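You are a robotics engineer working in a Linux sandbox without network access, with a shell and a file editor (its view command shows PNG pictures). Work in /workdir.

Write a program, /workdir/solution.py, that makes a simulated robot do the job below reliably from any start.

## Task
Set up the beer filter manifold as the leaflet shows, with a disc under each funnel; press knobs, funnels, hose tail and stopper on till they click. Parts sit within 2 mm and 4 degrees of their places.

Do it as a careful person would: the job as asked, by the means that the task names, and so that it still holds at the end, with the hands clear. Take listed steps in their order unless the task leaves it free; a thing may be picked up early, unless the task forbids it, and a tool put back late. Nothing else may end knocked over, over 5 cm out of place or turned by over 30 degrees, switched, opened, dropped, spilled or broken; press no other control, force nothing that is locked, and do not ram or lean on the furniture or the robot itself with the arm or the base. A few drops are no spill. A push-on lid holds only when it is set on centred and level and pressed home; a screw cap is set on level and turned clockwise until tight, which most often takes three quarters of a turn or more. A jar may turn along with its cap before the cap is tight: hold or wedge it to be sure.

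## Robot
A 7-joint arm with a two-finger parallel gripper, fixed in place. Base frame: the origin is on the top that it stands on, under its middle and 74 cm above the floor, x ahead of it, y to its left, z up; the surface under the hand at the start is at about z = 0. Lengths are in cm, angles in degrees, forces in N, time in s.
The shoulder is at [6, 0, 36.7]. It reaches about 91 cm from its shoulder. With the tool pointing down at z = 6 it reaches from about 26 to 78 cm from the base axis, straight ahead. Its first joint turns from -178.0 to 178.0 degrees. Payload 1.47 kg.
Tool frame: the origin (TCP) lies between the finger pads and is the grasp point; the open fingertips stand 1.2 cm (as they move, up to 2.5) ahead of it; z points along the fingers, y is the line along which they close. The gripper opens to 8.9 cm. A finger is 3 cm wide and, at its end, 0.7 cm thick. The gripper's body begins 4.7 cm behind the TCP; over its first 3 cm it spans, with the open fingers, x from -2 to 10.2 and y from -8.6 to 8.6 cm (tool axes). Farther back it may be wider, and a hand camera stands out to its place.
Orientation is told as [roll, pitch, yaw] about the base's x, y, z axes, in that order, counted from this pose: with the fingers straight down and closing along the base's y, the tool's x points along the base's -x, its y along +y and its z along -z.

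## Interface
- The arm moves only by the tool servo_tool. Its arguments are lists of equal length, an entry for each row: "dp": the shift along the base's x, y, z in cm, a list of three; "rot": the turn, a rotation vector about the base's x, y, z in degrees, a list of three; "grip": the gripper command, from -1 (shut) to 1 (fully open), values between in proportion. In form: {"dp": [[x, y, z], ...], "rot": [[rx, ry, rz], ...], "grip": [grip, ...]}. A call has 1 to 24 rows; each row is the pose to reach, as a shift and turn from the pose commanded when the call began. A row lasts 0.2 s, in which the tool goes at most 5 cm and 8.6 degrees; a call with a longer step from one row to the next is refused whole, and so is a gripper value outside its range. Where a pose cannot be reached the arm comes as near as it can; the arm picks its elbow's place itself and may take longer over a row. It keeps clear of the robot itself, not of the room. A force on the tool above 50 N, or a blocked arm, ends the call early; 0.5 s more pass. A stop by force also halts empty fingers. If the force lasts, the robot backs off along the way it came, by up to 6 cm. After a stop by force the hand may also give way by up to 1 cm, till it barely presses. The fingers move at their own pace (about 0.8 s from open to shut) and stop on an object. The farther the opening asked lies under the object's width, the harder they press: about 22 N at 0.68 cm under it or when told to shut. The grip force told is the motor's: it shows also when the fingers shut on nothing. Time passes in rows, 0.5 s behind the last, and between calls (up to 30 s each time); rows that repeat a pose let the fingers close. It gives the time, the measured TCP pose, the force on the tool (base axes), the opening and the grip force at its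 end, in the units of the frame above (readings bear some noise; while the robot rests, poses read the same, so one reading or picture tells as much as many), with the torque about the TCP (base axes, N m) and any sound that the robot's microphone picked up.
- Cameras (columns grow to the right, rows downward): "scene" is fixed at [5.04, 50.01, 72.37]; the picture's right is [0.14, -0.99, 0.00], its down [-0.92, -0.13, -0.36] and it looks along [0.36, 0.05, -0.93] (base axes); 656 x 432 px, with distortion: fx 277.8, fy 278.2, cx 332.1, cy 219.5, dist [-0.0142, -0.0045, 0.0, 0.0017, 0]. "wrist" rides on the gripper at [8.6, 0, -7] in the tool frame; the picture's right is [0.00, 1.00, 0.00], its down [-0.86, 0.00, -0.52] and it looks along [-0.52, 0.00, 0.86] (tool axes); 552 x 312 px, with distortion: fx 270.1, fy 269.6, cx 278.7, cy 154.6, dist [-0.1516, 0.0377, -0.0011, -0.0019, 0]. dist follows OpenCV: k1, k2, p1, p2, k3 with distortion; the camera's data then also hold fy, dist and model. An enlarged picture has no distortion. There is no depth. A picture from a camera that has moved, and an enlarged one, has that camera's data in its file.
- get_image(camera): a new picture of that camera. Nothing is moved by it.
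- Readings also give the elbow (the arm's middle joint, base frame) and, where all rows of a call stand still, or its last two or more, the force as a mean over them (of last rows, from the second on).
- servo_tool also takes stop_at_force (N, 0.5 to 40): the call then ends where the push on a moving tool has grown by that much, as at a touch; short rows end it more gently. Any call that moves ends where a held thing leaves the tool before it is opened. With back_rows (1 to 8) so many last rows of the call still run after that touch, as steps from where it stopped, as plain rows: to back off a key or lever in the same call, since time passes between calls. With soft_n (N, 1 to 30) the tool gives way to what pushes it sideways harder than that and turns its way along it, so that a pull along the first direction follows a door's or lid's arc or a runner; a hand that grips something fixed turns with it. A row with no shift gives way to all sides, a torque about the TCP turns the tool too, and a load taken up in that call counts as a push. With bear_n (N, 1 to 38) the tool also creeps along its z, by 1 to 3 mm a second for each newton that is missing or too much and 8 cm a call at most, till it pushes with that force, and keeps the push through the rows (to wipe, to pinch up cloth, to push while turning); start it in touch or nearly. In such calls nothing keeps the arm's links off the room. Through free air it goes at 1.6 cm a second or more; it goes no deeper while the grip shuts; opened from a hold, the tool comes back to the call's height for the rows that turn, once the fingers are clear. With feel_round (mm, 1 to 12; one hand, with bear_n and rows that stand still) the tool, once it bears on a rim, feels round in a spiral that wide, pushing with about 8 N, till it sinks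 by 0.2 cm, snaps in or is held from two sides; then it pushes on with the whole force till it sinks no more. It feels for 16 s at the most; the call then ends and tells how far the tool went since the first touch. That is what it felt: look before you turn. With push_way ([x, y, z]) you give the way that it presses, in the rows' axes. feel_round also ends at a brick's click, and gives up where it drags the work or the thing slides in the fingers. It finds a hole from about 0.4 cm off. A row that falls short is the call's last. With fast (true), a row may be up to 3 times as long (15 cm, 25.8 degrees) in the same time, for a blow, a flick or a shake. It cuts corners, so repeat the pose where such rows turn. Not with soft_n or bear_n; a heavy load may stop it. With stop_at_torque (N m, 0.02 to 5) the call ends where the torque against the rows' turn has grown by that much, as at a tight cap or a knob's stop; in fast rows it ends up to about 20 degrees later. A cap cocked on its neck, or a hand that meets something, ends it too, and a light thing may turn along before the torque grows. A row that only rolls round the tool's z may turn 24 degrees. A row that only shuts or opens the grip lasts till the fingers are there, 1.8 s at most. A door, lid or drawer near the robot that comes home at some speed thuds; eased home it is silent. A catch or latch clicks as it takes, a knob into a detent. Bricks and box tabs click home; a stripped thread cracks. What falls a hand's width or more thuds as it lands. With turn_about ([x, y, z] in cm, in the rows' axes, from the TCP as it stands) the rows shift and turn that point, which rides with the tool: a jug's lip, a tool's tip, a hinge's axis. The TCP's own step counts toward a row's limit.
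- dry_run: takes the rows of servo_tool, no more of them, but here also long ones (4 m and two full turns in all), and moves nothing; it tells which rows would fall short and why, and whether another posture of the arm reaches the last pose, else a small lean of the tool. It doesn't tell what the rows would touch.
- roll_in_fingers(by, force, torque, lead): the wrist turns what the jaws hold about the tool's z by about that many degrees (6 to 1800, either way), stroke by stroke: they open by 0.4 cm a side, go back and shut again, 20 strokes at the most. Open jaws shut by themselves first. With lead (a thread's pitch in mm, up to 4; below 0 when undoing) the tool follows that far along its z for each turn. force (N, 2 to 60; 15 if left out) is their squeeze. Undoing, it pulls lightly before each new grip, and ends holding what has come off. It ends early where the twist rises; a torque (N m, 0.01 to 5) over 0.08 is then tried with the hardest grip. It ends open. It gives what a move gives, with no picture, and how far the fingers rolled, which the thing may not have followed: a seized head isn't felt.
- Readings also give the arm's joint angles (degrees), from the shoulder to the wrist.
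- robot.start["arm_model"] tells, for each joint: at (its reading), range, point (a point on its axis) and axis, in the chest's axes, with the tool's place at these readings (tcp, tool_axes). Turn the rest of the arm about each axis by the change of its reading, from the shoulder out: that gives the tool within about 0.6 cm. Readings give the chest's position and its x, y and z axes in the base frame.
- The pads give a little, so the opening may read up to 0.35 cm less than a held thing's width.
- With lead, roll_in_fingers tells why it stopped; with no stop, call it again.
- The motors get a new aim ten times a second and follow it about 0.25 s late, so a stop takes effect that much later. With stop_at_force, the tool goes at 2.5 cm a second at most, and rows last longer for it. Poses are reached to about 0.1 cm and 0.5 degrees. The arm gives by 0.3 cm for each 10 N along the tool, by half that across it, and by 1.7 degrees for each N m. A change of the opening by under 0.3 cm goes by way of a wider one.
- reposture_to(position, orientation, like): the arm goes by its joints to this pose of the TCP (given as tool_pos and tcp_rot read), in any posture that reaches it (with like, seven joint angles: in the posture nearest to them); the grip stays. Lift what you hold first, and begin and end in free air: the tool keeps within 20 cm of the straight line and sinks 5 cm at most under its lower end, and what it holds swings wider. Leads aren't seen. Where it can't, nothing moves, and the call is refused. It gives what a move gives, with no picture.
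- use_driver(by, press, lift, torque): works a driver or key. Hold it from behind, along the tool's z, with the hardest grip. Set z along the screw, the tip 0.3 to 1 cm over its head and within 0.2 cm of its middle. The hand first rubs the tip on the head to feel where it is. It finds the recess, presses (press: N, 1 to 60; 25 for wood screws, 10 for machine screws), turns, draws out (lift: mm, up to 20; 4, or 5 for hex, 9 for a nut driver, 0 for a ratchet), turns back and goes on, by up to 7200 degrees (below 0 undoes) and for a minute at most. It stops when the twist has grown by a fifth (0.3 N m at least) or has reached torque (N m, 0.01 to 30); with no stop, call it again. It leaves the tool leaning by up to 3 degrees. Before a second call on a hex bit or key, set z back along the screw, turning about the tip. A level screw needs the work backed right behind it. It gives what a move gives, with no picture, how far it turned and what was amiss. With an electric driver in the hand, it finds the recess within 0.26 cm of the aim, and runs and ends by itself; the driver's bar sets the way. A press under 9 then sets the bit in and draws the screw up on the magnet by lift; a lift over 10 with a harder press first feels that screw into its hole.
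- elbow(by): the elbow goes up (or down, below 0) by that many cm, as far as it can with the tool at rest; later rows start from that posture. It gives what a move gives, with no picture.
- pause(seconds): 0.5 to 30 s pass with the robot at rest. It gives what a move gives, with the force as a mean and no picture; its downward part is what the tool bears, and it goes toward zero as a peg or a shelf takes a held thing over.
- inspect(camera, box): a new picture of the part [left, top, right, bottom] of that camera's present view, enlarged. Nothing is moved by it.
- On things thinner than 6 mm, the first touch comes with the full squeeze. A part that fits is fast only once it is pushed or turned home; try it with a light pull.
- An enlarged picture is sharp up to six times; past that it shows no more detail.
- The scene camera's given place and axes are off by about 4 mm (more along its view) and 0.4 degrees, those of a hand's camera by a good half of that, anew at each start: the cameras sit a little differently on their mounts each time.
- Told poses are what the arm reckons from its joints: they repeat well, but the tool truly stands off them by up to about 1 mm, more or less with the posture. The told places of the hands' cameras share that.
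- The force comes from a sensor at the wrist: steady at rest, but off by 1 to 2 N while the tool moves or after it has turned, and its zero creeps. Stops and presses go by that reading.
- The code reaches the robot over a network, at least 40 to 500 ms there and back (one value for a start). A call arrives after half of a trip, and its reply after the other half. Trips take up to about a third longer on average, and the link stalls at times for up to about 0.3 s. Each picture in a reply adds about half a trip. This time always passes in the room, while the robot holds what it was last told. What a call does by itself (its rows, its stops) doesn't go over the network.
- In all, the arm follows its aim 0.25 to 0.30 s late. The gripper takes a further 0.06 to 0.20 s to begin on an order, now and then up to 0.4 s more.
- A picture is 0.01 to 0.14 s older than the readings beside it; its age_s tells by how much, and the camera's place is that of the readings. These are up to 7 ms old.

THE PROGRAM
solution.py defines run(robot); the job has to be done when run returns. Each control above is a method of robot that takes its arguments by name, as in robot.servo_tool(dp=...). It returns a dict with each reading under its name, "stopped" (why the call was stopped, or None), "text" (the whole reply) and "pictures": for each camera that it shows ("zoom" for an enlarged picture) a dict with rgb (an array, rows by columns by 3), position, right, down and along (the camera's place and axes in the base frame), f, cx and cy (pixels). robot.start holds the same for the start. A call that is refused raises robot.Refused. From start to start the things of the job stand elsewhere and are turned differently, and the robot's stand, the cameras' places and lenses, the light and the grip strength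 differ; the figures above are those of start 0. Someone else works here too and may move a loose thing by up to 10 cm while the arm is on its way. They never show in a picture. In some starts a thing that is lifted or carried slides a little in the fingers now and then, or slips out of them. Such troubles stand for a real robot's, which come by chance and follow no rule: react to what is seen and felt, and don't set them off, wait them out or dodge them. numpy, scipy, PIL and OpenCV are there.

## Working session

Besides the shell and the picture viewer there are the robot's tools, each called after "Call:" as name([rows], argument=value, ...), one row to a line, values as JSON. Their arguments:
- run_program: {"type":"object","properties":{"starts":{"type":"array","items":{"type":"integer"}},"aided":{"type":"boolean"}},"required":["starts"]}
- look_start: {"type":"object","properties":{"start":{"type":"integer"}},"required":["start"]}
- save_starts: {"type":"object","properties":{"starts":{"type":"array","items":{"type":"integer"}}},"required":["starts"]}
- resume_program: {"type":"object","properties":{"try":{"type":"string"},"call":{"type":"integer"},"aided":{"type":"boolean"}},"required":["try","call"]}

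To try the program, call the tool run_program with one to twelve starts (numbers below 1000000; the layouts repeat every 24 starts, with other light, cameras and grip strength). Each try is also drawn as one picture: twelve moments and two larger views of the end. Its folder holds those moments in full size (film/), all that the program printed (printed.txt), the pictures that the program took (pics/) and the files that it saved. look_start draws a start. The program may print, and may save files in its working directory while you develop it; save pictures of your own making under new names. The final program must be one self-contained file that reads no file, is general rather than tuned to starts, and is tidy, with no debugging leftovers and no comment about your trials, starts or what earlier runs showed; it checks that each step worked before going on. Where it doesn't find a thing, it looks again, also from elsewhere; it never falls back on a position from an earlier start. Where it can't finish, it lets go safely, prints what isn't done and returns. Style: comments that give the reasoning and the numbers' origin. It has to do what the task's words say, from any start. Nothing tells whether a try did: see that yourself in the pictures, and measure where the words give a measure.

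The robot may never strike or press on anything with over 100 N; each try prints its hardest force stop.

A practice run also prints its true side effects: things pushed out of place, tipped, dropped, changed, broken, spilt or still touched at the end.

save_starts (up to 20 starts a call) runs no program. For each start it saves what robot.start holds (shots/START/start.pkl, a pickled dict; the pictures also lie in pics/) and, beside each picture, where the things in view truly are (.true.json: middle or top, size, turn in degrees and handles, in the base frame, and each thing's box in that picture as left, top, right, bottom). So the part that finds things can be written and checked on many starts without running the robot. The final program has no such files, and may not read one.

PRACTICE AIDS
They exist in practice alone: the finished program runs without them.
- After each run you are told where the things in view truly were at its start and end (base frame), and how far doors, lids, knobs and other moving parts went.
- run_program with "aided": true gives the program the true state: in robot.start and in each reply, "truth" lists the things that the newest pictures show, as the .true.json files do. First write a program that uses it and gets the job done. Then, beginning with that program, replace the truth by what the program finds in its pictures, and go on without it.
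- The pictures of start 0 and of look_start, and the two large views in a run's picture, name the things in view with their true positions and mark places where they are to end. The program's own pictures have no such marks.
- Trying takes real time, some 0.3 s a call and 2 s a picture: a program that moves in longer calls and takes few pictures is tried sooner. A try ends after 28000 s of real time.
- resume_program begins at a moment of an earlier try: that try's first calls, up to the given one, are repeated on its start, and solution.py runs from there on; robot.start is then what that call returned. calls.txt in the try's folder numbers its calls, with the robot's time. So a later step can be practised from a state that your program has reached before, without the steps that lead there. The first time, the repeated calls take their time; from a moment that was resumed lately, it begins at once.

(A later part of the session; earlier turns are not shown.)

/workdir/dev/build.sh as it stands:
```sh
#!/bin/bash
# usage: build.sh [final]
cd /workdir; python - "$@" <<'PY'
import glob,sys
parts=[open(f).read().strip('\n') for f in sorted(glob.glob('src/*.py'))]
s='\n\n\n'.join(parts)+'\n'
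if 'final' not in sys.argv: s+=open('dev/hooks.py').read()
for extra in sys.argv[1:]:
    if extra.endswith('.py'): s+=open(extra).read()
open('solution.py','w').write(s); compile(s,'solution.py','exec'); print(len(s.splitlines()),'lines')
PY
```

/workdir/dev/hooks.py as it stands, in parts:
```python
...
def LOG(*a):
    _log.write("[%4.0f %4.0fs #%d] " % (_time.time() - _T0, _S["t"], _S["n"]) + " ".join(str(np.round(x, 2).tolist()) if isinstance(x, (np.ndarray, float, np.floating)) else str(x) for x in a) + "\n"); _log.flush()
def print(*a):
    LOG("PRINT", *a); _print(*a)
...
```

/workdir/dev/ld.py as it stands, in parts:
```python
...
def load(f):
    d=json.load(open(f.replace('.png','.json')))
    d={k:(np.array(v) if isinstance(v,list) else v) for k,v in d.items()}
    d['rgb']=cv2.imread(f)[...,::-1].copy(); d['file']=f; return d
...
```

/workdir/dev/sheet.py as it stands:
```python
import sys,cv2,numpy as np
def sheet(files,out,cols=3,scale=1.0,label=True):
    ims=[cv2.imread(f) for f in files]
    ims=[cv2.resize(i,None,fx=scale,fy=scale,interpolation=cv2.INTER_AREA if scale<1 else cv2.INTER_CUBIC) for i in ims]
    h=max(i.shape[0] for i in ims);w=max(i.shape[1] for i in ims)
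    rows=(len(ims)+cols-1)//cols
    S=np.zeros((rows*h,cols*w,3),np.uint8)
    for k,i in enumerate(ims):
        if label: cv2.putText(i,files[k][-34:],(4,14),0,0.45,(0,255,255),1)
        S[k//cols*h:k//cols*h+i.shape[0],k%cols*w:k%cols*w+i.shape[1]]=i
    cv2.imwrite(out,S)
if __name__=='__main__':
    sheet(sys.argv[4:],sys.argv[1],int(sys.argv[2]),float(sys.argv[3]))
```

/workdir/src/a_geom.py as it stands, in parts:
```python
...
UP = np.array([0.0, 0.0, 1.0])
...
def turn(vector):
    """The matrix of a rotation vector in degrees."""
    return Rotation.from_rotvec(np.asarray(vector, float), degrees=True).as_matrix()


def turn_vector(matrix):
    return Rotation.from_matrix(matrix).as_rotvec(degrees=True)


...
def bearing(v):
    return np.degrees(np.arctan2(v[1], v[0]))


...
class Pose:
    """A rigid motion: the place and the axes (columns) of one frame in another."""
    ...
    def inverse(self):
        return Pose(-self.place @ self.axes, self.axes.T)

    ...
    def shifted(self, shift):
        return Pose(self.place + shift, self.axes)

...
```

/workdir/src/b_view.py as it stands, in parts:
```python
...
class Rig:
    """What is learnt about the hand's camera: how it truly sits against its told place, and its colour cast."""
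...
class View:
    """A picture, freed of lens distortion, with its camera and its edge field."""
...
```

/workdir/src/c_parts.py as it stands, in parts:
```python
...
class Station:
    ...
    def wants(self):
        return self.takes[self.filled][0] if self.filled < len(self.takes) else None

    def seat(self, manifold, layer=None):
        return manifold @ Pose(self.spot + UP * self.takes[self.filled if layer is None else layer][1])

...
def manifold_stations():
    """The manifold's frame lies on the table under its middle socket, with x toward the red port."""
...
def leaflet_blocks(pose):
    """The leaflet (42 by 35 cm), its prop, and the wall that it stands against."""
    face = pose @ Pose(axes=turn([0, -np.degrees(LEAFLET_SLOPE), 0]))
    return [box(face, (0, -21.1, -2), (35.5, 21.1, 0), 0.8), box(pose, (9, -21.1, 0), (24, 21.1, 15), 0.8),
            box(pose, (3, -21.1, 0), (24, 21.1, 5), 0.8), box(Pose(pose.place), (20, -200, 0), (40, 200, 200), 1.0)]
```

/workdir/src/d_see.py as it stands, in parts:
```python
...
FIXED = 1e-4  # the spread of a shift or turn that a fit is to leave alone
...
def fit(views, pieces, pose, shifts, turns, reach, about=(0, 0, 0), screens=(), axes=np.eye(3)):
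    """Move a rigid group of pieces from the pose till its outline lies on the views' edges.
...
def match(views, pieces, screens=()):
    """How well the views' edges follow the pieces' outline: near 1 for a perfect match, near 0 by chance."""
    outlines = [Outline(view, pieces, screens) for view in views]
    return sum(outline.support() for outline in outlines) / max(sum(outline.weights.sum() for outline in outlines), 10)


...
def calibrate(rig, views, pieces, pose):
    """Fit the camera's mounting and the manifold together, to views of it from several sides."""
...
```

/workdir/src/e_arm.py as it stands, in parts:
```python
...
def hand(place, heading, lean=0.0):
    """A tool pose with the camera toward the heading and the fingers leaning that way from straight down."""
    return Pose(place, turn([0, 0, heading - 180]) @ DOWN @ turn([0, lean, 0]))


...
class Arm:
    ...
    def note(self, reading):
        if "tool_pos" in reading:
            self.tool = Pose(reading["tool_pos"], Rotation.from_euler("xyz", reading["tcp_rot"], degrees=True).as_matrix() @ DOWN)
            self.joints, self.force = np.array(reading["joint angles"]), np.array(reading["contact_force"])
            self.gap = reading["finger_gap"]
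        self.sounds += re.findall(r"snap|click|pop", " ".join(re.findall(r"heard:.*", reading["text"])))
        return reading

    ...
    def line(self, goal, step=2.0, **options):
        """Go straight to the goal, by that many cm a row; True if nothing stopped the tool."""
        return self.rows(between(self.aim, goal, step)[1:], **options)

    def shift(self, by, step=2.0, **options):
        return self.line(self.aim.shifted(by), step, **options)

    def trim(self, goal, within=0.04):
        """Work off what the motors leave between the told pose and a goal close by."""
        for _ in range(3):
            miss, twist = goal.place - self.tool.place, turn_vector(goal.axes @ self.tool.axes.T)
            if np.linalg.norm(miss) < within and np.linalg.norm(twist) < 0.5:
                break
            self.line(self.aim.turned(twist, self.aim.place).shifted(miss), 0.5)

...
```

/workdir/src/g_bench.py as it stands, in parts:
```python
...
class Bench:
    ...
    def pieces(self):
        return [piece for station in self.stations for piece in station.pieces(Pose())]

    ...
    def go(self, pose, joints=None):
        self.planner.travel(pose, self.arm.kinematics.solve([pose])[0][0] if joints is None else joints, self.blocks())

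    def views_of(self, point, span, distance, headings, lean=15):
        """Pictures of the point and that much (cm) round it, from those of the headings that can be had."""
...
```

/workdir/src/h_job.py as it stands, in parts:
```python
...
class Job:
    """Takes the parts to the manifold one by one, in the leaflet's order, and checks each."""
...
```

```bash
cd /workdir && cut -c1-260 runs/012_start0/log.txt
```

```text
[   1    1s #1] survey
[  55   67s #49]   manifold [28.26, 20.8, 0.0] 90.2 rig [0.08, 0.11, 0.44] [-0.02, 0.25, -0.12] racks 11
[  55   67s #49]   found nnel[10.0, 56.2, 0.0]:0.90 nnel[19.9, 65.1, 0.0]:0.90 nnel[7.0, 45.0, 0.0]:0.87 lid[18.9, 50.3, 0.0]:0.94 lid[43.5, 52.6, 0.0]:0.93 lid[1.0, 69.1, 0.0]:0.93 disc[26.1, -11.3, 1.8]:0.99 disc[26.3, -19.3, 1.8]:0.99 disc[26.0, -3.3, 1.8]:
[  55   67s #49] PLAN valve knob [33.05, 64.97, 0.0] t0 -> left valve a0 w2.4 tip [0.0, 0.25] gaps 3.98 0.8
[  60   74s #54]   look 0.81 d [0.09, 0.01, 0.0] tilt 0.0 low 0.0
[  63   80s #57]   look 0.79 d [0.0, -0.02, 0.0] tilt 0.0 low 0.0
[  67   88s #61]   took err [0.01, 0.0, 0.01] gap 2.4 F [-0.2, 0.0, 0.2]
[  73   94s #65]   seat True 0.8 d [-0.02, -0.03]
[  77   98s #69]   load 0.75 d [0.2, 0.14, -0.05] turn [0.23, -0.09, 0.0]
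[  83  106s #74]     ['heard: snap']
[  83  106s #74]   insert [0.03, 0.01, 0.07] F [-0.1, 0.2, -0.1] ['snap']
[  85  109s #77]   check 0.79 perp 0.04 along -0.09 tilt 0.12
[  86  109s #77] PLAN valve knob [44.75, 62.79, 0.0] t0 -> middle valve a6 w2.4 tip [0.06, 0.4] gaps 4.62 0.96
[  90  118s #83]   look 0.76 d [0.06, -0.03, 0.0] tilt 0.0 low 0.0
[  92  122s #86]   look 0.68 d [0.0, 0.03, 0.0] tilt 0.0 low 0.0
[  98  133s #93]   took err [0.05, -0.0, -0.06] gap 2.35 F [-0.2, -0.3, -0.1]
[ 105  143s #99]   seat True 0.55 d [0.06, 0.08]
[ 107  144s #101]   load 0.8 d [-0.06, -0.05, -0.12] turn [0.22, 2.67, 0.02]
[ 110  150s #104]   insert [0.06, 0.01, 0.95] F [-0.3, -0.1, 0.8] []
[ 114  153s #107]   seat True 0.58 d [0.0, 0.02]
[ 115  154s #109]   load 0.86 d [0.06, 0.02, -0.09] turn [0.1, -0.04, 0.01]
[ 120  161s #114]   insert [0.07, -0.03, 1.06] F [0.3, -0.3, 0.3] []
[ 123  165s #117]   seat True 0.59 d [-0.0, -0.01]
[ 125  166s #119]   load 0.79 d [-0.03, -0.04, 0.08] turn [0.07, 2.42, 0.02]
[ 129  173s #124]   insert [0.07, -0.02, 0.87] F [0.6, 0.1, -0.3] []
[ 131  175s #125] PRINT Trying again, as the valve knob did not go into its seat.
[ 138  184s #131]   load 0.76 d [-0.0, 0.2, -0.06] turn [-0.11, 2.57, 0.02]
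[ 146  195s #135] PLAN valve knob [44.74, 62.59, 0.46] t5 -> middle valve a0 w2.4 tip [0.0, 0.0] gaps 4.48 0.59
[ 148  199s #138]   look 0.73 d [0.02, 0.11, -0.45] tilt 0.0 low 0.0
[ 149  199s #139]     DRY would fall short: row 2, 3 (row 2: the arm is stretched; short by 0.9 cm and 0.0 degrees; no clear posture reaches the last pose from here; it does with the tool turned by [26.0, -14.0, 0.0] degrees about the base axes)
[ 149  201s #140] PRINT Trying again, as the hand did not get to the valve knob.
[ 154  208s #146] look_round [44.7, 62.5, 1.45] gone [] new []
[ 156  208s #146] PLAN valve knob [44.72, 62.61, 0.0] t0 -> middle valve a-6 w2.4 tip [-0.06, 0.4] gaps 4.36 0.96
[ 158  214s #149]   look 0.79 d [-0.06, 0.12, 0.0] tilt 0.0 low 0.0
[ 160  218s #152]   look 0.79 d [0.0, -0.01, 0.0] tilt 0.0 low 0.0
[ 165  228s #158]   took err [0.01, 0.03, -0.02] gap 2.4 F [-0.1, -0.4, -0.5]
[ 170  234s #163]   seat True 0.82 d [-0.1, -0.08]
[ 173  237s #167]   load 0.71 d [0.08, 0.14, -0.08] turn [0.4, -0.35, -0.04]
[ 178  244s #171]     ['heard: snap']
[ 178  244s #171]   insert [0.09, -0.0, 0.03] F [0.1, 0.3, 0.8] ['snap']
[ 180  248s #174]   check 0.83 perp 0.01 along -0.15 tilt 0.12
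[ 182  248s #174] PLAN valve knob [29.88, 72.24, 0.0] t0 -> right valve a13 w2.4 tip [0.09, 0.56] gaps 3.93 1.05
[ 185  256s #179]   look 0.77 d [0.03, -0.02, 0.0] tilt 0.0 low 0.0
[ 188  261s #182]   look 0.61 d [0.02, 0.0, 0.0] tilt 0.0 low 0.0
[ 192  269s #186]   took err [-0.02, 0.0, 0.02] gap 2.35 F [0.3, -0.1, -0.1]
[ 197  274s #189]   seat True 0.62 d [0.11, 0.08]
[ 198  275s #191]   load 0.83 d [0.03, -0.04, -0.02] turn [-0.01, 0.04, -0.0]
[ 205  283s #196]     ['heard: snap']
[ 205  283s #196]   insert [-0.05, 0.0, 0.06] F [-0.4, -0.1, 0.8] ['snap']
[ 207  287s #199]   check 0.79 perp 0.01 along -0.14 tilt 0.29
[ 207  287s #199] PLAN hose tail [38.37, 10.91, 0.0] t0 -> red port a0 w1.1 tip [0.0, 2.85] gaps 1.98 1.44
[ 209  290s #202]   look 0.84 d [0.05, 0.03, 0.0] tilt 0.0 low 0.0
[ 212  295s #205]   look 0.8 d [0.01, 0.0, 0.0] tilt 0.0 low 0.0
[ 217  305s #212]   took err [0.04, -0.02, 0.06] gap 1.03 F [-0.2, 0.4, -0.2]
[ 220  308s #215]   seat True 0.92 d [0.04, 0.06]
[ 221  309s #217]   load 0.68 d [0.13, -0.06, 0.02] turn [-0.45, -0.11, 0.0]
[ 224  314s #219]   insert [-0.02, 0.01, 1.21] F [-0.7, -0.8, 0.9] []
[ 227  317s #222]   seat True 0.9 d [-0.04, -0.06]
[ 228  318s #224]   load 0.7 d [-0.03, 0.01, 0.03] turn [0.43, 0.01, 0.0]
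[ 233  324s #226]     ['heard: snap']
[ 233  324s #226]   insert [-0.04, -0.0, 0.02] F [0.0, 0.4, 0.5] ['snap']
[ 236  328s #229]   check 0.75 perp 0.02 along -0.18 tilt 0.39
[ 236  328s #229] PLAN stopper [42.08, 23.01, 0.0] t0 -> black port a0 w2.1 tip [0.0, 1.55] gaps 1.03 0.35
[ 239  331s #232]   look 0.69 d [0.04, 0.08, 0.0] tilt 0.0 low 0.0
[ 242  335s #235]   look 0.71 d [-0.01, -0.01, 0.0] tilt 0.0 low 0.0
[ 248  346s #242]   took err [0.06, -0.12, -0.01] gap 2.09 F [-0.4, 0.4, -0.3]
[ 251  349s #245]   seat True 0.83 d [0.01, -0.12]
[ 252  350s #247]   load 0.7 d [0.08, 0.13, -0.04] turn [-0.6, -0.21, 0.0]
[ 258  359s #252]     ['heard: snap']
[ 258  359s #252]   insert [0.03, 0.03, 0.07] F [-1.3, 1.0, -0.1] ['snap']
[ 261  362s #255]   check 0.55 perp 0.12 along -0.46 tilt 3.72
[ 263  362s #255] PLAN filter head [17.53, 17.63, 0.0] t0 -> left socket a-6 w4.8 tip [0.48, 3.42] gaps 1.23 2.18
[ 267  369s #258]   look 0.78 d [-0.13, -0.04, 0.0] tilt 0.0 low 0.0
[ 269  374s #261]   look 0.76 d [-0.0, -0.03, 0.0] tilt 0.0 low 0.0
[ 275  382s #265]   took err [-0.01, 0.02, 0.02] gap 4.73 F [-0.1, 0.1, -1.2]
[ 278  384s #267]   seat True 0.91 d [-0.06, -0.03]
[ 280  385s #269]   load 0.74 d [-0.05, 0.11, 0.02] turn [1.08, 0.08, -0.11]
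[ 289  396s #274]   insert [0.03, 0.02, 0.01] F [-1.1, 0.1, 0.4] []
[ 291  399s #277]   check 0.8 perp 0.03 along 0.0 tilt 0.05
[ 291  399s #277] PLAN filter head [49.71, -14.74, 0.0] t0 -> middle socket a0 w4.8 tip [0.0, 3.48] gaps 4.37 2.75
[ 295  406s #283]   look 0.83 d [-0.06, 0.04, 0.0] tilt 0.0 low 0.0
[ 298  412s #286]   look 0.84 d [-0.01, -0.01, 0.0] tilt 0.0 low 0.0
[ 304  423s #293]   took err [0.04, 0.01, 0.05] gap 4.8 F [0.1, 0.0, -1.6]
[ 310  430s #298]   seat True 0.91 d [-0.01, 0.04]
[ 311  431s #300]   load 0.84 d [-0.17, 0.2, 0.06] turn [0.34, -0.42, 0.0]
[ 319  442s #305]   insert [0.03, -0.01, -0.03] F [-0.2, -0.5, 0.5] []
[ 322  445s #308]   check 0.79 perp 0.03 along -0.01 tilt 0.12
[ 322  445s #308] PLAN filter head [36.31, -22.42, 0.0] t0 -> right socket a0 w4.8 tip [0.0, 3.48] gaps 5.71 2.43
[ 325  451s #312]   look 0.57 d [-0.04, 0.04, 0.0] tilt 0.0 low 0.0
[ 327  456s #315]   look 0.66 d [-0.0, 0.01, 0.0] tilt 0.0 low 0.0
[ 335  467s #322]   took err [0.06, 0.01, -0.08] gap 4.73 F [-0.2, 0.3, -1.8]
[ 344  473s #327]   seat True 0.88 d [0.03, -0.03]
[ 346  474s #329]   load 0.82 d [-0.17, 0.14, 0.55] turn [0.16, -0.23, -0.0]
[ 359  484s #334]   insert [0.06, 0.02, -0.14] F [-2.0, -1.7, 5.5] []
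[ 364  489s #337]   check 0.75 perp 0.05 along 0.0 tilt 0.11
[ 365  489s #337] PLAN disc [26.03, -3.27, 1.8] t0 -> left socket a-13 w4.0 tip [-1.18, 0.52] gaps 0.48 3.73
[ 368  495s #341]   look 0.93 d [-0.07, -0.0, 0.0] tilt 0.0 low 1.8
[ 371  499s #344]   look 0.89 d [-0.01, 0.04, 0.0] tilt 0.0 low 1.8
[ 379  510s #351]   took err [0.03, -0.08, 0.06] gap 3.91 F [-0.2, 0.2, 0.2]
[ 382  513s #354]   seat True 0.83 d [-0.01, -0.02]
[ 384  514s #356]   load 0.76 d [-0.21, 0.16, 0.1] turn [0.1, 1.65, -0.02]
[ 390  521s #361]   insert [-0.02, 0.01, 0.15] F [-0.2, 0.4, 0.0] []
[ 394  525s #364]   check 0.85 perp 0.01 along 0.17 tilt 1.86
[ 394  525s #364] PLAN disc [26.15, -11.28, 1.8] t0 -> middle socket a0 w4.0 tip [0.0, 0.2] gaps 0.47 4.02
[ 397  529s #368]   look 0.97 d [-0.04, -0.01, 0.0] tilt 0.0 low 1.8
[ 399  533s #371]   look 0.95 d [-0.01, 0.0, 0.0] tilt 0.0 low 1.8
[ 405  542s #375]   took err [0.0, -0.01, 0.01] gap 3.91 F [0.0, -0.7, 0.8]
[ 410  546s #379]   seat True 0.78 d [0.0, 0.09]
[ 412  548s #381]   load 0.67 d [-0.31, 0.16, 0.21] turn [0.4, -0.79, 0.0]
[ 418  555s #386]   insert [0.03, 0.01, 0.02] F [-0.1, -0.4, 1.1] []
[ 421  558s #389]   check 0.97 perp 0.08 along 0.09 tilt 0.32
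[ 422  558s #389] PLAN disc [26.26, -19.3, 1.8] t0 -> right socket a0 w4.0 tip [0.0, 0.2] gaps 0.47 4.15
[ 425  563s #393]   look 0.96 d [-0.07, 0.02, 0.0] tilt 0.0 low 1.8
[ 427  567s #396]   look 0.94 d [0.03, -0.01, 0.0] tilt 0.0 low 1.8
[ 432  576s #400]   took err [0.02, 0.02, 0.0] gap 3.91 F [-0.1, 0.0, -0.1]
[ 437  581s #404]   seat True 0.71 d [0.08, -0.08]
[ 439  583s #406]   load 0.69 d [-0.33, 0.11, 0.17] turn [0.1, -0.36, 0.0]
[ 445  590s #411]   insert [0.05, 0.02, 0.02] F [0.1, -0.7, 0.7] []
[ 448  594s #414]   check 0.99 perp 0.06 along 0.07 tilt 0.46
[ 448  594s #414] PLAN funnel [6.96, 44.97, 0.0] t0 -> left socket a0 w5.6 tip [0.0, 4.3] gaps 4.47 5.67
[ 450  597s #417]   look 0.94 d [0.08, -0.01, 0.0] tilt 0.0 low 0.0
[ 453  602s #420]   look 0.89 d [-0.01, -0.02, 0.0] tilt 0.0 low 0.0
[ 460  612s #427]   took err [-0.04, -0.04, -0.04] gap 5.57 F [-0.1, 0.2, -0.5]
[ 465  618s #431]   seat True 0.74 d [-0.02, 0.01]
[ 467  619s #433]   load 0.87 d [0.15, 0.11, 0.01] turn [0.25, 0.03, -0.0]
[ 475  628s #438]     ['heard: snap']
[ 475  628s #438]   insert [0.11, 0.07, -0.04] F [0.1, 0.1, 0.3] ['snap']
[ 478  631s #441]   check 0.92 perp 0.08 along -0.02 tilt 0.03
[ 478  631s #441] PLAN funnel [10.05, 56.18, 0.0] t0 -> middle socket a0 w5.6 tip [0.0, 4.3] gaps 4.11 4.91
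[ 481  636s #445]   look 0.94 d [0.05, 0.04, 0.0] tilt 0.0 low 0.0
[ 484  641s #448]   look 0.91 d [0.01, -0.04, 0.0] tilt 0.0 low 0.0
[ 490  652s #455]   took err [-0.06, -0.07, -0.08] gap 5.59 F [-0.5, -0.2, -0.8]
[ 494  656s #458]   seat True 0.74 d [-0.03, 0.12]
[ 496  658s #460]   load 0.71 d [-0.2, 0.26, 0.56] turn [-1.21, -0.01, -0.0]
[ 501  664s #462]     ['heard: snap']
[ 501  664s #462]   insert [0.08, 0.04, -0.05] F [0.1, 0.2, 0.0] ['snap']
[ 503  667s #465]   check 0.89 perp 0.05 along -0.01 tilt 0.05
[ 503  667s #465] PLAN funnel [19.87, 65.09, 0.0] t0 -> right socket a0 w5.6 tip [0.0, 4.3] gaps 9.12 5.51
[ 506  673s #469]   look 0.94 d [0.06, 0.02, 0.0] tilt 0.0 low 0.0
[ 509  678s #472]   look 0.89 d [0.03, 0.03, 0.0] tilt 0.0 low 0.0
[ 514  689s #479]   took err [-0.04, -0.0, -0.03] gap 5.52 F [0.1, -0.5, -0.5]
[ 518  692s #482]   seat True 0.67 d [0.08, -0.05]
[ 519  694s #484]   load 0.67 d [0.1, 0.02, 1.34] turn [0.98, -3.19, -0.0]
[ 527  702s #489]     ['heard: snap']
[ 527  702s #489]   insert [-0.09, 0.06, 0.15] F [-1.0, 1.0, 0.9] ['snap']
[ 529  705s #492]   check 0.91 perp 0.08 along -0.03 tilt 0.03
[ 529  705s #492] PLAN lid [18.92, 50.34, 0.0] t0 -> left socket a0 w1.6 tip [0.0, 1.15] gaps 8.44 4.57
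[ 531  709s #495]   look 0.89 d [0.06, -0.07, 0.0] tilt 0.0 low 0.0
[ 533  714s #498]   look 0.89 d [0.03, 0.03, 0.0] tilt 0.0 low 0.0
[ 538  725s #505]   took err [-0.05, 0.02, -0.01] gap 1.56 F [0.3, -0.7, -0.2]
[ 542  730s #509]   seat True 0.88 d [-0.13, -0.07]
[ 544  731s #511]   load 0.86 d [0.01, 0.14, 0.02] turn [0.02, 0.01, -0.0]
[ 550  739s #516]   insert [0.11, 0.03, -0.03] F [-0.4, 0.4, 1.1] []
[ 552  743s #519]   check 0.87 perp 0.03 along -0.02 tilt 0.33
[ 553  743s #519] PLAN lid [43.52, 52.61, 0.0] t0 -> middle socket a0 w1.6 tip [0.0, 1.15] gaps 6.48 4.76
[ 556  750s #524]   look 0.89 d [0.08, 0.0, 0.0] tilt 0.0 low 0.0
[ 558  755s #527]   look 0.88 d [0.0, -0.0, 0.0] tilt 0.0 low 0.0
[ 563  762s #531]   took err [0.02, 0.02, 0.02] gap 1.61 F [0.0, 0.5, -0.5]
[ 566  766s #534]   seat True 0.9 d [0.03, 0.06]
[ 567  768s #536]   load 0.85 d [-0.01, 0.14, -0.01] turn [0.02, -0.07, -0.0]
[ 574  776s #541]   insert [0.11, 0.1, 0.01] F [0.2, 0.0, 1.5] []
[ 577  779s #544]   check 0.87 perp 0.08 along -0.02 tilt 0.34
[ 577  779s #544] PLAN lid [1.0, 69.08, 0.0] t0 -> right socket a0 w1.6 tip [0.0, 1.15] gaps 42.07 5.0
[ 580  785s #549]   look 0.87 d [0.08, -0.07, 0.0] tilt 0.0 low 0.0
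[ 582  790s #552]   look 0.86 d [0.01, 0.01, 0.0] tilt 0.0 low -0.0
[ 588  801s #559]   took err [0.0, -0.01, -0.07] gap 1.61 F [0.2, -0.3, -0.5]
[ 591  805s #562]   seat True 0.92 d [0.05, -0.02]
[ 593  807s #564]   load 0.84 d [-0.01, 0.08, -0.07] turn [-0.11, 0.21, -0.0]
[ 600  816s #569]   insert [0.03, 0.12, -0.0] F [0.2, -0.3, 0.6] []
[ 603  819s #572]   check 0.86 perp 0.01 along -0.0 tilt 0.39
[ 604  822s #574] END
```

View /workdir/runs/012_start0/film.png

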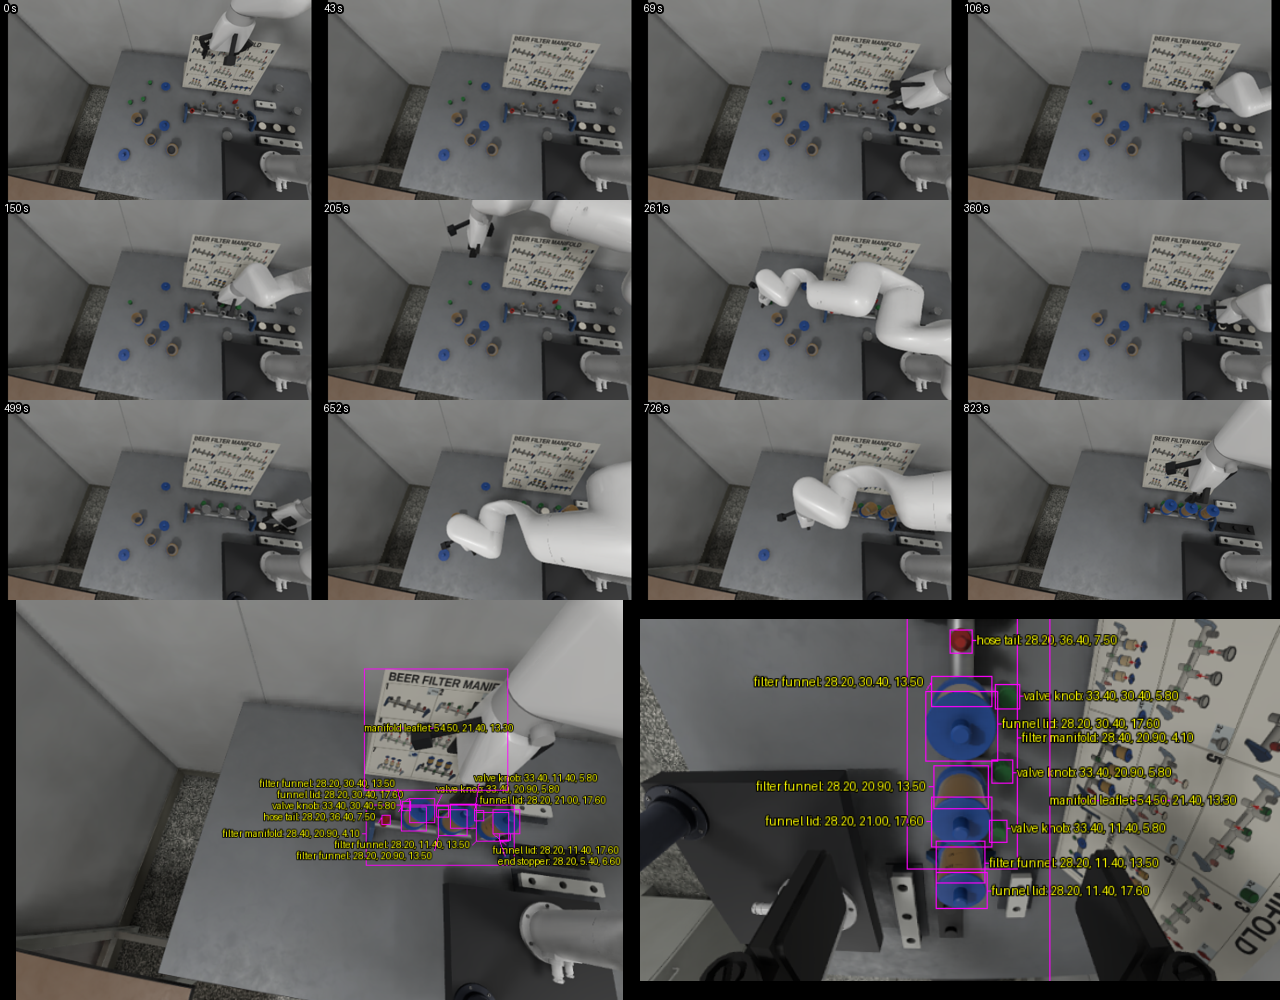

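```bash
cd /workdir && ls runs/012_start0/*.jpg | head -24 | xargs -n1 basename | tr '\n' ' '; cd runs/012_start0; python ../../dev/sheet.py ../../dev/s.png 3 0.95 m065* m069* m077* m099* m101* m109* m163* m167* m189*
```

```text
m054_lookknob.jpg m057_lookknob.jpg m065_seat.jpg m069_loadknob.jpg m077_checkknob.jpg m083_lookknob.jpg m086_lookknob.jpg m099_seat.jpg m101_loadknob.jpg m107_seat.jpg m109_loadknob.jpg m117_seat.jpg m119_loadknob.jpg m131_loadknob.jpg m138_lookknob.jpg m149_lookknob.jpg m152_lookknob.jpg m163_seat.jpg m167_loadknob.jpg m174_checkknob.jpg m179_lookknob.jpg m182_lookknob.jpg m189_seat.jpg m191_loadknob.jpg 
```

View /workdir/dev/s.png

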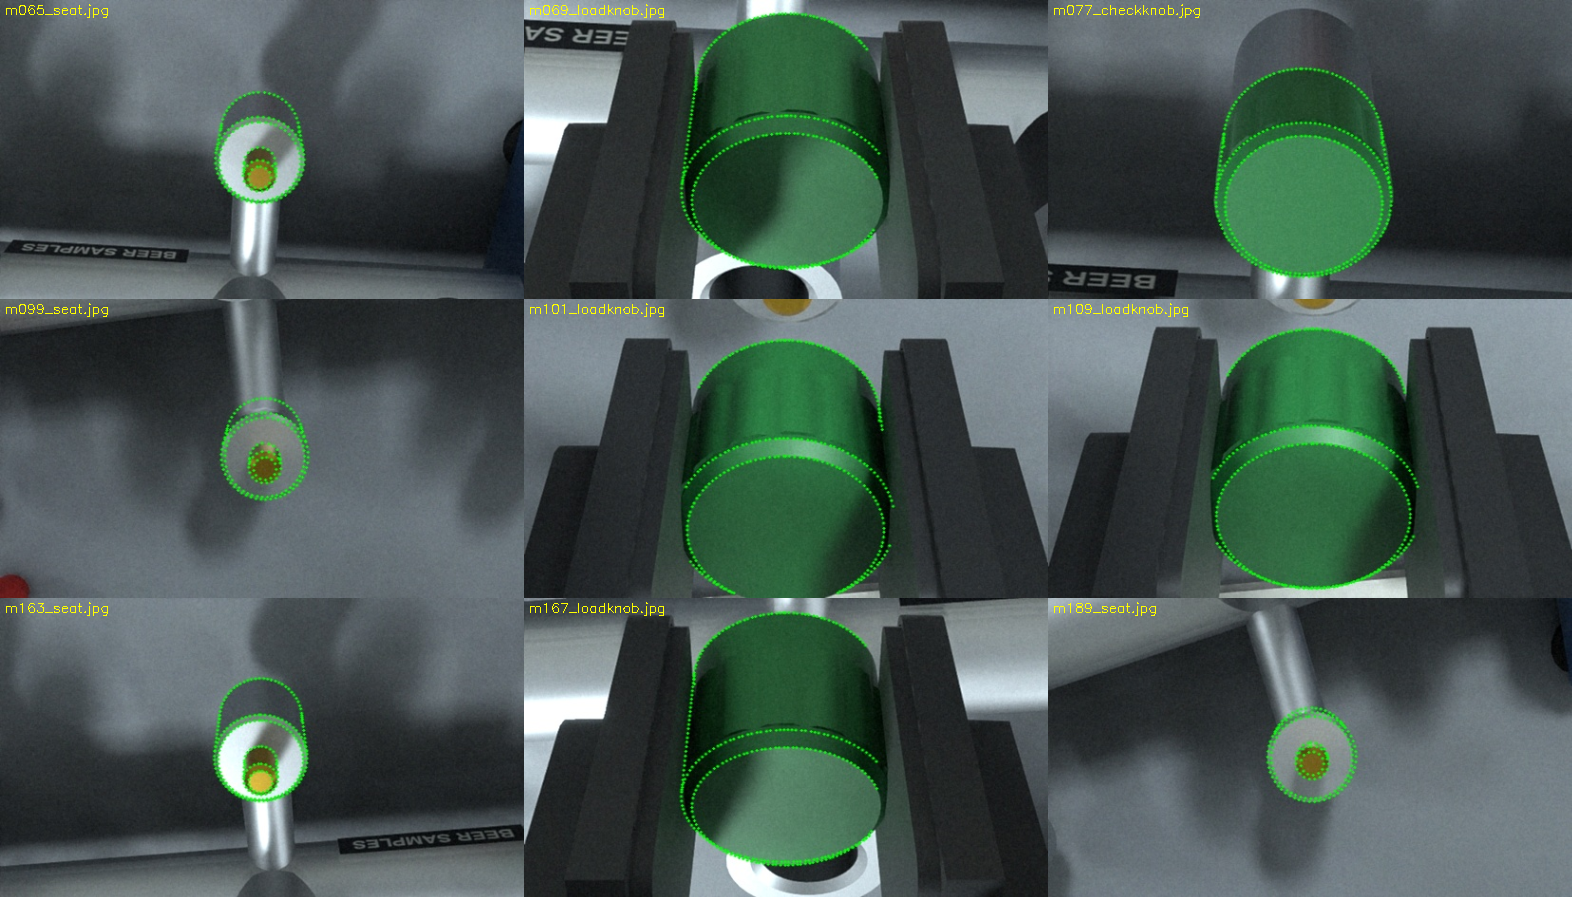

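```bash
cd /workdir && cat > dev/x1.py <<'EOF'
def run(robot):
    J=Job(robot); A=J.arm; B=J.bench
    A.line(Pose([*A.tool.place[:2], 42], A.tool.axes), 4)
    B.fixtures=[]
    for i,(p,h) in enumerate([((30,30,30),0),((34,30,27),0),((30,10,30),180),((34,10,27),180),((30,-10,25),90),((30,-14,22),90)]):
        g=hand(p,h); B.go(g); t0=A.tool
        r=robot.inspect(camera="wrist",box=[200,100,400,213]); 
        if i==0: LOG(list(r.keys()), r["text"], {k:v for k,v in r["pictures"]["zoom"].items() if k!="rgb"})
        t1=View(r["pictures"]["zoom"],A.rig).told@A.mount.inverse()
        A.note(robot.pause(seconds=0.5)); t2=A.tool
        r=robot.inspect(camera="wrist",box=[200,100,400,213]); t3=View(r["pictures"]["zoom"],A.rig).told@A.mount.inverse()
        A.note(robot.pause(seconds=2)); t4=A.tool
        LOG(*[(t.place-g.place)*10 for t in (t0,t1,t2,t3,t4)]); LOG("   ",*[turn_vector(t.axes@g.axes.T) for t in (t0,t1,t2,t3,t4)])
        if i%2:
            g=A.aim.shifted(-3*UP); A.line(g,0.4,stop_at_force=4); t0=A.tool; A.note(robot.pause(seconds=1)); t1=A.tool; A.trim(g); t2=A.tool; A.note(robot.pause(seconds=1)); t3=A.tool
            tr=[]
            for k in range(5): A.shift(-0.3*UP,0.15,stop_at_force=9); tr.append((A.tool.place-g.place)[:2]*10)
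            LOG("  line",*[(t.place-g.place)*10 for t in (t0,t1,t2,t3)],"down",*tr)
EOF
dev/build.sh dev/x1.py
```

```text
1616 lines
```

Call:
run_program(starts=[0], aided=true)

```text
start 0: the program ran to its end; ended at 84 s after 63 calls; force stops 0; side effects: none; picture: runs/013_start0/film.png
truly, at the start (base frame, cm): filter manifold middle [28.4, 20.9, 4.1], turned 90.0 degrees; filter head middle [17.4, 17.7, 2.7], turned 69.0 degrees; sintered disc middle [26.0, -3.2, 2.1], turned -89.0 degrees; funnel lid middle [43.5, 52.7, 1.4], turned 167.0 degrees; filter head middle [36.3, -22.3, 2.7], turned 13.0 degrees; sintered disc middle [26.1, -11.2, 2.1], turned -89.0 degrees; funnel lid middle [1.0, 69.1, 1.4], turned 148.0 degrees; filter head middle [49.6, -14.6, 2.7], turned -108.0 degrees; sintered disc middle [26.2, -19.2, 2.1], turned -89.0 degrees; funnel lid middle [18.9, 50.4, 1.4], turned -82.0 degrees; filter funnel middle [6.9, 45.0, 3.4], turned -99.0 degrees; valve knob middle [44.7, 62.9, 1.0], turned 53.0 degrees; filter funnel middle [10.0, 56.3, 3.4], turned 95.0 degrees; valve knob middle [29.8, 72.3, 1.0], turned -39.0 degrees; filter funnel middle [19.8, 65.2, 3.4], turned 17.0 degrees; valve knob middle [33.0, 65.1, 1.0], turned 159.0 degrees
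truly, at the end (base frame, cm): filter manifold middle [28.4, 20.9, 4.1], turned 90.0 degrees; filter head middle [17.4, 17.7, 2.7], turned 69.0 degrees; sintered disc middle [26.0, -3.2, 2.1], turned -89.0 degrees; funnel lid middle [43.5, 52.7, 1.4], turned 167.0 degrees; filter head middle [36.3, -22.3, 2.7], turned 13.0 degrees; sintered disc middle [26.1, -11.2, 2.1], turned -89.0 degrees; funnel lid middle [1.0, 69.1, 1.4], turned 148.0 degrees; filter head middle [49.6, -14.6, 2.7], turned -108.0 degrees; sintered disc middle [26.2, -19.2, 2.1], turned -89.0 degrees; funnel lid middle [18.9, 50.4, 1.4], turned -82.0 degrees; filter funnel middle [6.9, 45.0, 3.4], turned -99.0 degrees; valve knob middle [44.7, 62.9, 1.0], turned 53.0 degrees; filter funnel middle [10.0, 56.3, 3.4], turned 95.0 degrees; valve knob middle [29.8, 72.3, 1.0], turned -39.0 degrees; filter funnel middle [19.8, 65.2, 3.4], turned 17.0 degrees; valve knob middle [33.0, 65.1, 1.0], turned 159.0 degrees
```

```bash
cd /workdir && cut -c1-700 runs/013_start0/log.txt
```

```text
[   3    6s #3] ['stopped', 'text', '2.67 times; it has an f, cx and cy of its own', 'truth', 'pictures'] 2.67 times; it has an f, cx and cy of its own {'position': array([38.59, 29.89, 37.06]), 'right': array([-4.0e-04, -1.0e+00,  1.9e-03]), 'down': array([-0.8559,  0.0013,  0.5171]), 'along': array([-0.5171, -0.0015, -0.8559]), 'f': 720.7, 'cx': 214.0, 'cy': 151.5, 'age_s': 0.019}
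[   5   11s #5] [-0.5, -0.2, -0.2] [0.72, -1.92, -0.33] [-0.4, -0.1, -0.2] [0.81, -1.81, -0.31] [-0.4, -0.2, -0.2]
[   5   11s #5]     [-0.1, 0.0, -0.0] [-0.11, -0.02, -0.01] [-0.1, -0.0, 0.1] [-0.12, -0.01, 0.04] [-0.1, -0.0, 0.1]
[   7   16s #8] [-0.1, -0.2, 0.1] [1.14, -1.59, -0.04] [-0.1, 0.0, -0.1] [1.0, -1.48, 0.0] [-0.1, 0.0, -0.1]
[   7   16s #8]     [-0.2, 0.2, 0.1] [-0.12, 0.04, 0.03] [-0.1, -0.0, 0.1] [-0.1, 0.0, 0.04] [-0.1, -0.0, 0.1]
[  12   28s #16]   line [0.2, -0.1, 0.0] [0.2, -0.2, -0.2] [0.2, -0.2, -0.2] [0.2, -0.2, -0.2] down [0.5, 0.4] [-0.7, -0.3] [-0.4, -0.1] [-0.2, 0.4] [0.1, 0.0]
[  17   38s #20] [0.1, -0.4, -0.6] [-0.05, -0.66, -0.66] [0.2, -0.2, -0.4] [0.06, -0.53, -0.54] [0.2, -0.2, -0.4]
[  17   38s #20]     [0.1, -0.0, -0.1] [0.11, -0.03, -0.13] [0.1, -0.0, -0.1] [0.1, -0.04, -0.17] [0.1, -0.0, -0.1]
[  19   44s #23] [0.1, -0.2, -0.2] [-0.01, -0.65, -0.22] [-0.2, -0.2, -0.1] [-0.13, -0.63, -0.14] [-0.2, -0.2, -0.1]
[  19   44s #23]     [0.1, 0.1, -0.2] [0.12, 0.01, -0.2] [0.1, -0.1, -0.1] [0.12, -0.05, -0.18] [0.1, -0.0, -0.1]
[  26   58s #34]   line [-0.3, -0.5, 0.1] [-0.3, -0.5, 0.2] [-0.4, -0.4, 0.0] [-0.4, -0.3, 0.0] down [0.1, -0.2] [0.4, 0.0] [0.3, 0.0] [0.4, -0.3] [0.0, -0.2]
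[  29   64s #37] [0.0, -0.1, -0.4] [0.76, -0.49, -0.56] [0.3, 0.2, -0.4] [1.02, -0.27, -0.47] [0.3, 0.2, -0.4]
[  29   64s #37]     [0.2, -0.0, -0.3] [0.17, 0.03, -0.2] [0.1, 0.1, 0.0] [0.11, 0.06, -0.06] [0.1, 0.1, 0.0]
[  32   70s #40] [0.2, 0.0, 0.1] [1.19, -0.67, 0.12] [0.1, 0.2, 0.2] [1.1, -0.55, 0.11] [0.1, 0.2, 0.1]
[  32   70s #40]     [0.3, 0.1, 0.0] [0.18, 0.06, -0.03] [0.1, 0.1, 0.0] [0.13, 0.04, -0.03] [0.1, 0.1, 0.0]
[  38   84s #51]   line [0.0, 0.1, 0.4] [-0.1, 0.2, 0.5] [0.5, -0.7, 0.0] [0.3, -0.5, -0.3] down [0.5, -0.7] [0.6, -0.6] [0.5, -0.8] [0.1, -0.4] [0.3, -0.6]
```

```bash
cd /workdir && cat > dev/x2.py <<'EOF'
def run(robot):
    J=Job(robot); A=J.arm; B=J.bench
    A.line(Pose([*A.tool.place[:2], 42], A.tool.axes), 4)
    L=Pose((45,22,0),turn([0,0,-2])); B.fixtures=leaflet_blocks(L); B.manifold=Pose((28.25,20.85,0),turn([0,0,90.1]))
    rec=[]
    for st,dist,hs,lean in ((6,15,range(0,360,45),0),(6,30,range(0,360,90),15),(3,15,range(0,360,90),0),(4,15,range(0,360,90),0),(6,16,range(0,360,90),30)):
        s=B.stations[st]; p=s.seat(B.manifold).place+UP*s.wants().entry
        for h in hs:
            v=B.views_of(p,3.6 if dist<20 else 18,dist,[h],lean)[0]
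            rec.append((st,v.picture,A.tool.place,A.tool.axes,A.joints))
    _pk.dump((rec,A.mount.place,A.mount.axes),open("rec.pkl","wb"))
EOF
dev/build.sh dev/x2.py
```

```text
1609 lines
```

Call:
run_program(starts=[0], aided=true)

```text
start 0: the program ran to its end; ended at 108 s after 67 calls; force stops 0; side effects: none; picture: runs/014_start0/film.png
truly, at the start (base frame, cm): filter manifold middle [28.4, 20.9, 4.1], turned 90.0 degrees; filter head middle [17.4, 17.7, 2.7], turned 69.0 degrees; sintered disc middle [26.0, -3.2, 2.1], turned -89.0 degrees; funnel lid middle [43.5, 52.7, 1.4], turned 167.0 degrees; filter head middle [36.3, -22.3, 2.7], turned 13.0 degrees; sintered disc middle [26.1, -11.2, 2.1], turned -89.0 degrees; funnel lid middle [1.0, 69.1, 1.4], turned 148.0 degrees; filter head middle [49.6, -14.6, 2.7], turned -108.0 degrees; sintered disc middle [26.2, -19.2, 2.1], turned -89.0 degrees; funnel lid middle [18.9, 50.4, 1.4], turned -82.0 degrees; filter funnel middle [6.9, 45.0, 3.4], turned -99.0 degrees; valve knob middle [44.7, 62.9, 1.0], turned 53.0 degrees; filter funnel middle [10.0, 56.3, 3.4], turned 95.0 degrees; valve knob middle [29.8, 72.3, 1.0], turned -39.0 degrees; filter funnel middle [19.8, 65.2, 3.4], turned 17.0 degrees; valve knob middle [33.0, 65.1, 1.0], turned 159.0 degrees
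truly, at the end (base frame, cm): filter manifold middle [28.4, 20.9, 4.1], turned 90.0 degrees; filter head middle [17.4, 17.7, 2.7], turned 69.0 degrees; sintered disc middle [26.0, -3.2, 2.1], turned -89.0 degrees; funnel lid middle [43.5, 52.7, 1.4], turned 167.0 degrees; filter head middle [36.3, -22.3, 2.7], turned 13.0 degrees; sintered disc middle [26.1, -11.2, 2.1], turned -89.0 degrees; funnel lid middle [1.0, 69.1, 1.4], turned 148.0 degrees; filter head middle [49.6, -14.6, 2.7], turned -108.0 degrees; sintered disc middle [26.2, -19.2, 2.1], turned -89.0 degrees; funnel lid middle [18.9, 50.4, 1.4], turned -82.0 degrees; filter funnel middle [6.9, 45.0, 3.4], turned -99.0 degrees; valve knob middle [44.7, 62.9, 1.0], turned 53.0 degrees; filter funnel middle [10.0, 56.3, 3.4], turned 95.0 degrees; valve knob middle [29.8, 72.3, 1.0], turned -39.0 degrees; filter funnel middle [19.8, 65.2, 3.4], turned 17.0 degrees; valve knob middle [33.0, 65.1, 1.0], turned 159.0 degrees
```

```bash
cd /workdir && cat > dev/t11.py <<'EOF'
exec(open('/workdir/dev/off.py').read())
import pickle
rec,mp,ma=pickle.load(open('runs/014_start0/rec.pkl','rb')); mount=Pose(mp,ma); print(mp.round(2))
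st=manifold_stations(); pieces=[p for x in st for p in x.pieces(Pose())]
for mode in (0,1):
    rig=Rig(); V=[]
    for k,pic,tp,ta,q in rec:
        v=View(pic,rig); v.disc=v.told.place-(tp+v.told.axes@ma.T@mp)
        if mode: v.told=v.told.shifted(-v.disc)
        V.append(v)
    M=Pose((28.25,20.85,0),turn([0,0,90.1]))
    for it in range(2): M=calibrate(rig,V,pieces,M)
    print('mode',mode,M.place.round(2),rig.error.place.round(2),turn_vector(rig.error.axes).round(2),round(match(V,[(a,M@b) for a,b in pieces]),2))
    D=[]
    for v,(k,pic,tp,ta,q) in zip(V,rec):
        P,sc=fit([v],st[k].pieces(Pose()),M,(.5,.5,FIXED),[FIXED]*3,0.35,st[k].seat(Pose()).place)
        D.append((P.place-M.place)[:2]); print(k,round(bearing(ta[:,1])+90),tp.round(0),'disc',v.disc.round(2),'d',D[-1].round(2),round(sc,2),q.round(0) if mode else '')
    print('rms',np.sqrt(np.mean(np.square(D))))
EOF
OMP_NUM_THREADS=1 python dev/t11.py
```

```text
[ 8.52 -0.07 -7.09]
mode 0 [28.27 20.82  0.  ] [0.05 0.03 0.4 ] [-0.17  0.21 -0.19] 0.67
6 0 [25. 21. 15.] disc [ 0.12 -0.16 -0.01] d [-0.01 -0.  ] 0.92 
6 45 [26. 18. 15.] disc [ 0.13 -0.09 -0.  ] d [0.   0.01] 0.9 
6 90 [28. 17. 15.] disc [ 0.13 -0.04  0.01] d [ 0.01 -0.  ] 0.86 
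6 135 [31. 18. 15.] disc [ 0.07 -0.02 -0.  ] d [ 0.01 -0.01] 0.79 
6 180 [32. 21. 15.] disc [-0.01 -0.05 -0.01] d [ 0.01 -0.02] 0.75 
6 205 [31. 22. 15.] disc [-0.03 -0.   -0.01] d [0.   0.05] 0.83 
6 270 [28. 24. 15.] disc [-0.03 -0.16 -0.04] d [-0.01 -0.02] 0.82 
6 -45 [26. 23. 15.] disc [ 0.07 -0.16  0.  ] d [-0.    0.02] 0.93 
6 0 [24. 21. 29.] disc [ 0.09 -0.16  0.08] d [0.03 0.03] 0.64 
6 90 [28. 17. 29.] disc [ 0.09 -0.    0.  ] d [-0.09  0.01] 0.67 
6 180 [32. 21. 29.] disc [ 0.   -0.03  0.06] d [-0.01 -0.06] 0.6 
6 270 [28. 25. 29.] disc [-0.03 -0.16  0.01] d [ 0.05 -0.01] 0.67 
3 0 [25. 36. 13.] disc [ 0.1  -0.14  0.03] d [-0.03  0.01] 0.96 
3 90 [28. 33. 13.] disc [ 0.1  -0.02  0.02] d [-0.    0.02] 0.94 
3 180 [32. 36. 13.] disc [-0.01 -0.06  0.01] d [-0.  0.] 0.92 
3 270 [28. 40. 13.] disc [-0.02 -0.12  0.01] d [-0.02  0.02] 0.92 
4 0 [28.  5. 21.] disc [ 0.11 -0.16 -0.02] d [-0.01 -0.03] 0.88 
4 90 [28.  2. 13.] disc [ 0.13 -0.04 -0.02] d [ 0. -0.] 0.78 
4 180 [32.  5. 13.] disc [ 0.   -0.05 -0.01] d [-0.02 -0.  ] 0.73 
4 270 [28.  9. 13.] disc [-0.02 -0.11 -0.01] d [-0.01 -0.01] 0.87 
6 0 [22. 21. 14.] disc [ 0.17 -0.18  0.06] d [ 0.05 -0.01] 0.79 
6 90 [28. 14. 14.] disc [ 0.08 -0.04 -0.02] d [0.   0.05] 0.91 
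6 180 [35. 21. 14.] disc [-0.04 -0.02  0.02] d [-0.05  0.02] 0.9 
6 270 [28. 27. 14.] disc [ 0.   -0.15  0.06] d [-0.   -0.04] 0.88 
rms 0.026180532822887202
mode 1 [28.21 20.91  0.  ] [ 0.09 -0.    0.37] [-0.11  0.27 -0.07] 0.69
6 0 [25. 21. 15.] disc [ 0.12 -0.16 -0.01] d [-0.02  0.01] 0.91 [ 46. -15.   2. 167.   1.  28.  47.]
6 45 [26. 18. 15.] disc [ 0.13 -0.09 -0.  ] d [0.01 0.  ] 0.9 [ 42. -17.   0. 169.   0.  29.  -2.]
6 90 [28. 17. 15.] disc [ 0.13 -0.04  0.01] d [-0.  0.] 0.87 [ 38. -14.   0. 166.   0.  28. -52.]
6 135 [31. 18. 15.] disc [ 0.07 -0.02 -0.  ] d [-0. -0.] 0.8 [ 37. -10.  -0. 161.   0.  28. -98.]
6 180 [32. 21. 15.] disc [-0.01 -0.05 -0.01] d [0.02 0.  ] 0.77 [  42.   -5.   -3.  157.   -1.   28. -140.]
6 205 [31. 22. 15.] disc [-0.03 -0.   -0.01] d [ 0.01 -0.01] 0.84 [  45.   -4.   -3.  156.   -1.   29. -163.]
6 270 [28. 24. 15.] disc [-0.03 -0.16 -0.04] d [0.03 0.01] 0.83 [ 40.  -6.   8. 158.   1.  28. 137.]
6 -45 [26. 23. 15.] disc [ 0.07 -0.16  0.  ] d [-0.02  0.  ] 0.93 [ 45. -10.   5. 162.   2.  28.  93.]
6 0 [24. 21. 29.] disc [ 0.09 -0.16  0.08] d [0.07 0.02] 0.65 [ 55. -46.   2. 164. -14.  55.  64.]
6 90 [28. 17. 29.] disc [ 0.09 -0.    0.  ] d [-0.05 -0.01] 0.7 [ 28. -44.   0. 162.  16.  56. -70.]
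6 180 [32. 21. 29.] disc [ 0.   -0.03  0.06] d [-0.03 -0.05] 0.59 [  34.  -14.   -1.  136.    8.   70. -150.]
6 270 [28. 25. 29.] disc [-0.03 -0.16  0.01] d [ 0.06 -0.01] 0.66 [ 50. -15.   4. 137.  -8.  70. 147.]
3 0 [25. 36. 13.] disc [ 0.1  -0.14  0.03] d [-0.01  0.01] 0.95 [ 60.  10.   2. 142.  -1.  28.  63.]
3 90 [28. 33. 13.] disc [ 0.1  -0.02  0.02] d [0.   0.01] 0.94 [ 52.   8.   4. 144.  -1.  28. -33.]
3 180 [32. 36. 13.] disc [-0.01 -0.06  0.01] d [-0.    0.03] 0.92 [  52.   16.    3.  134.   -1.   31. -124.]
3 270 [28. 40. 13.] disc [-0.02 -0.12  0.01] d [-0.01 -0.01] 0.91 [ 62.  17.  -1. 132.   1.  31. 150.]
4 0 [28.  5. 21.] disc [ 0.11 -0.16 -0.02] d [ 0.   -0.03] 0.88 [ 14. -45.   0. 174.  -0.  51.  14.]
4 90 [28.  2. 13.] disc [ 0.13 -0.04 -0.02] d [-0.01 -0.  ] 0.77 [  6. -24.  -2. 178.  -1.  26. -85.]
4 180 [32.  5. 13.] disc [ 0.   -0.05 -0.01] d [-0.01  0.01] 0.73 [  16.  -14.   -4.  171.   -3.   24. -166.]
4 270 [28.  9. 13.] disc [-0.02 -0.11 -0.01] d [ 0.02 -0.04] 0.87 [ 19. -20.   3. 175.   2.  25. 110.]
6 0 [22. 21. 14.] disc [ 0.17 -0.18  0.06] d [-0.02  0.02] 0.79 [ 61. -16.   3. 174. -75.  27. 133.]
6 90 [28. 14. 14.] disc [ 0.08 -0.04 -0.02] d [0.04 0.06] 0.92 [  21.  -14.   -0.  172.   71.   30. -135.]
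6 180 [35. 21. 14.] disc [-0.04 -0.02  0.02] d [-0.01  0.01] 0.9 [  25.   18.    4.  128.   14.   61. -162.]
6 270 [28. 27. 14.] disc [ 0.   -0.15  0.06] d [-0.01 -0.02] 0.88 [ 58.  18.   1. 129. -17.  61. 162.]
rms 0.024220993363642432
```

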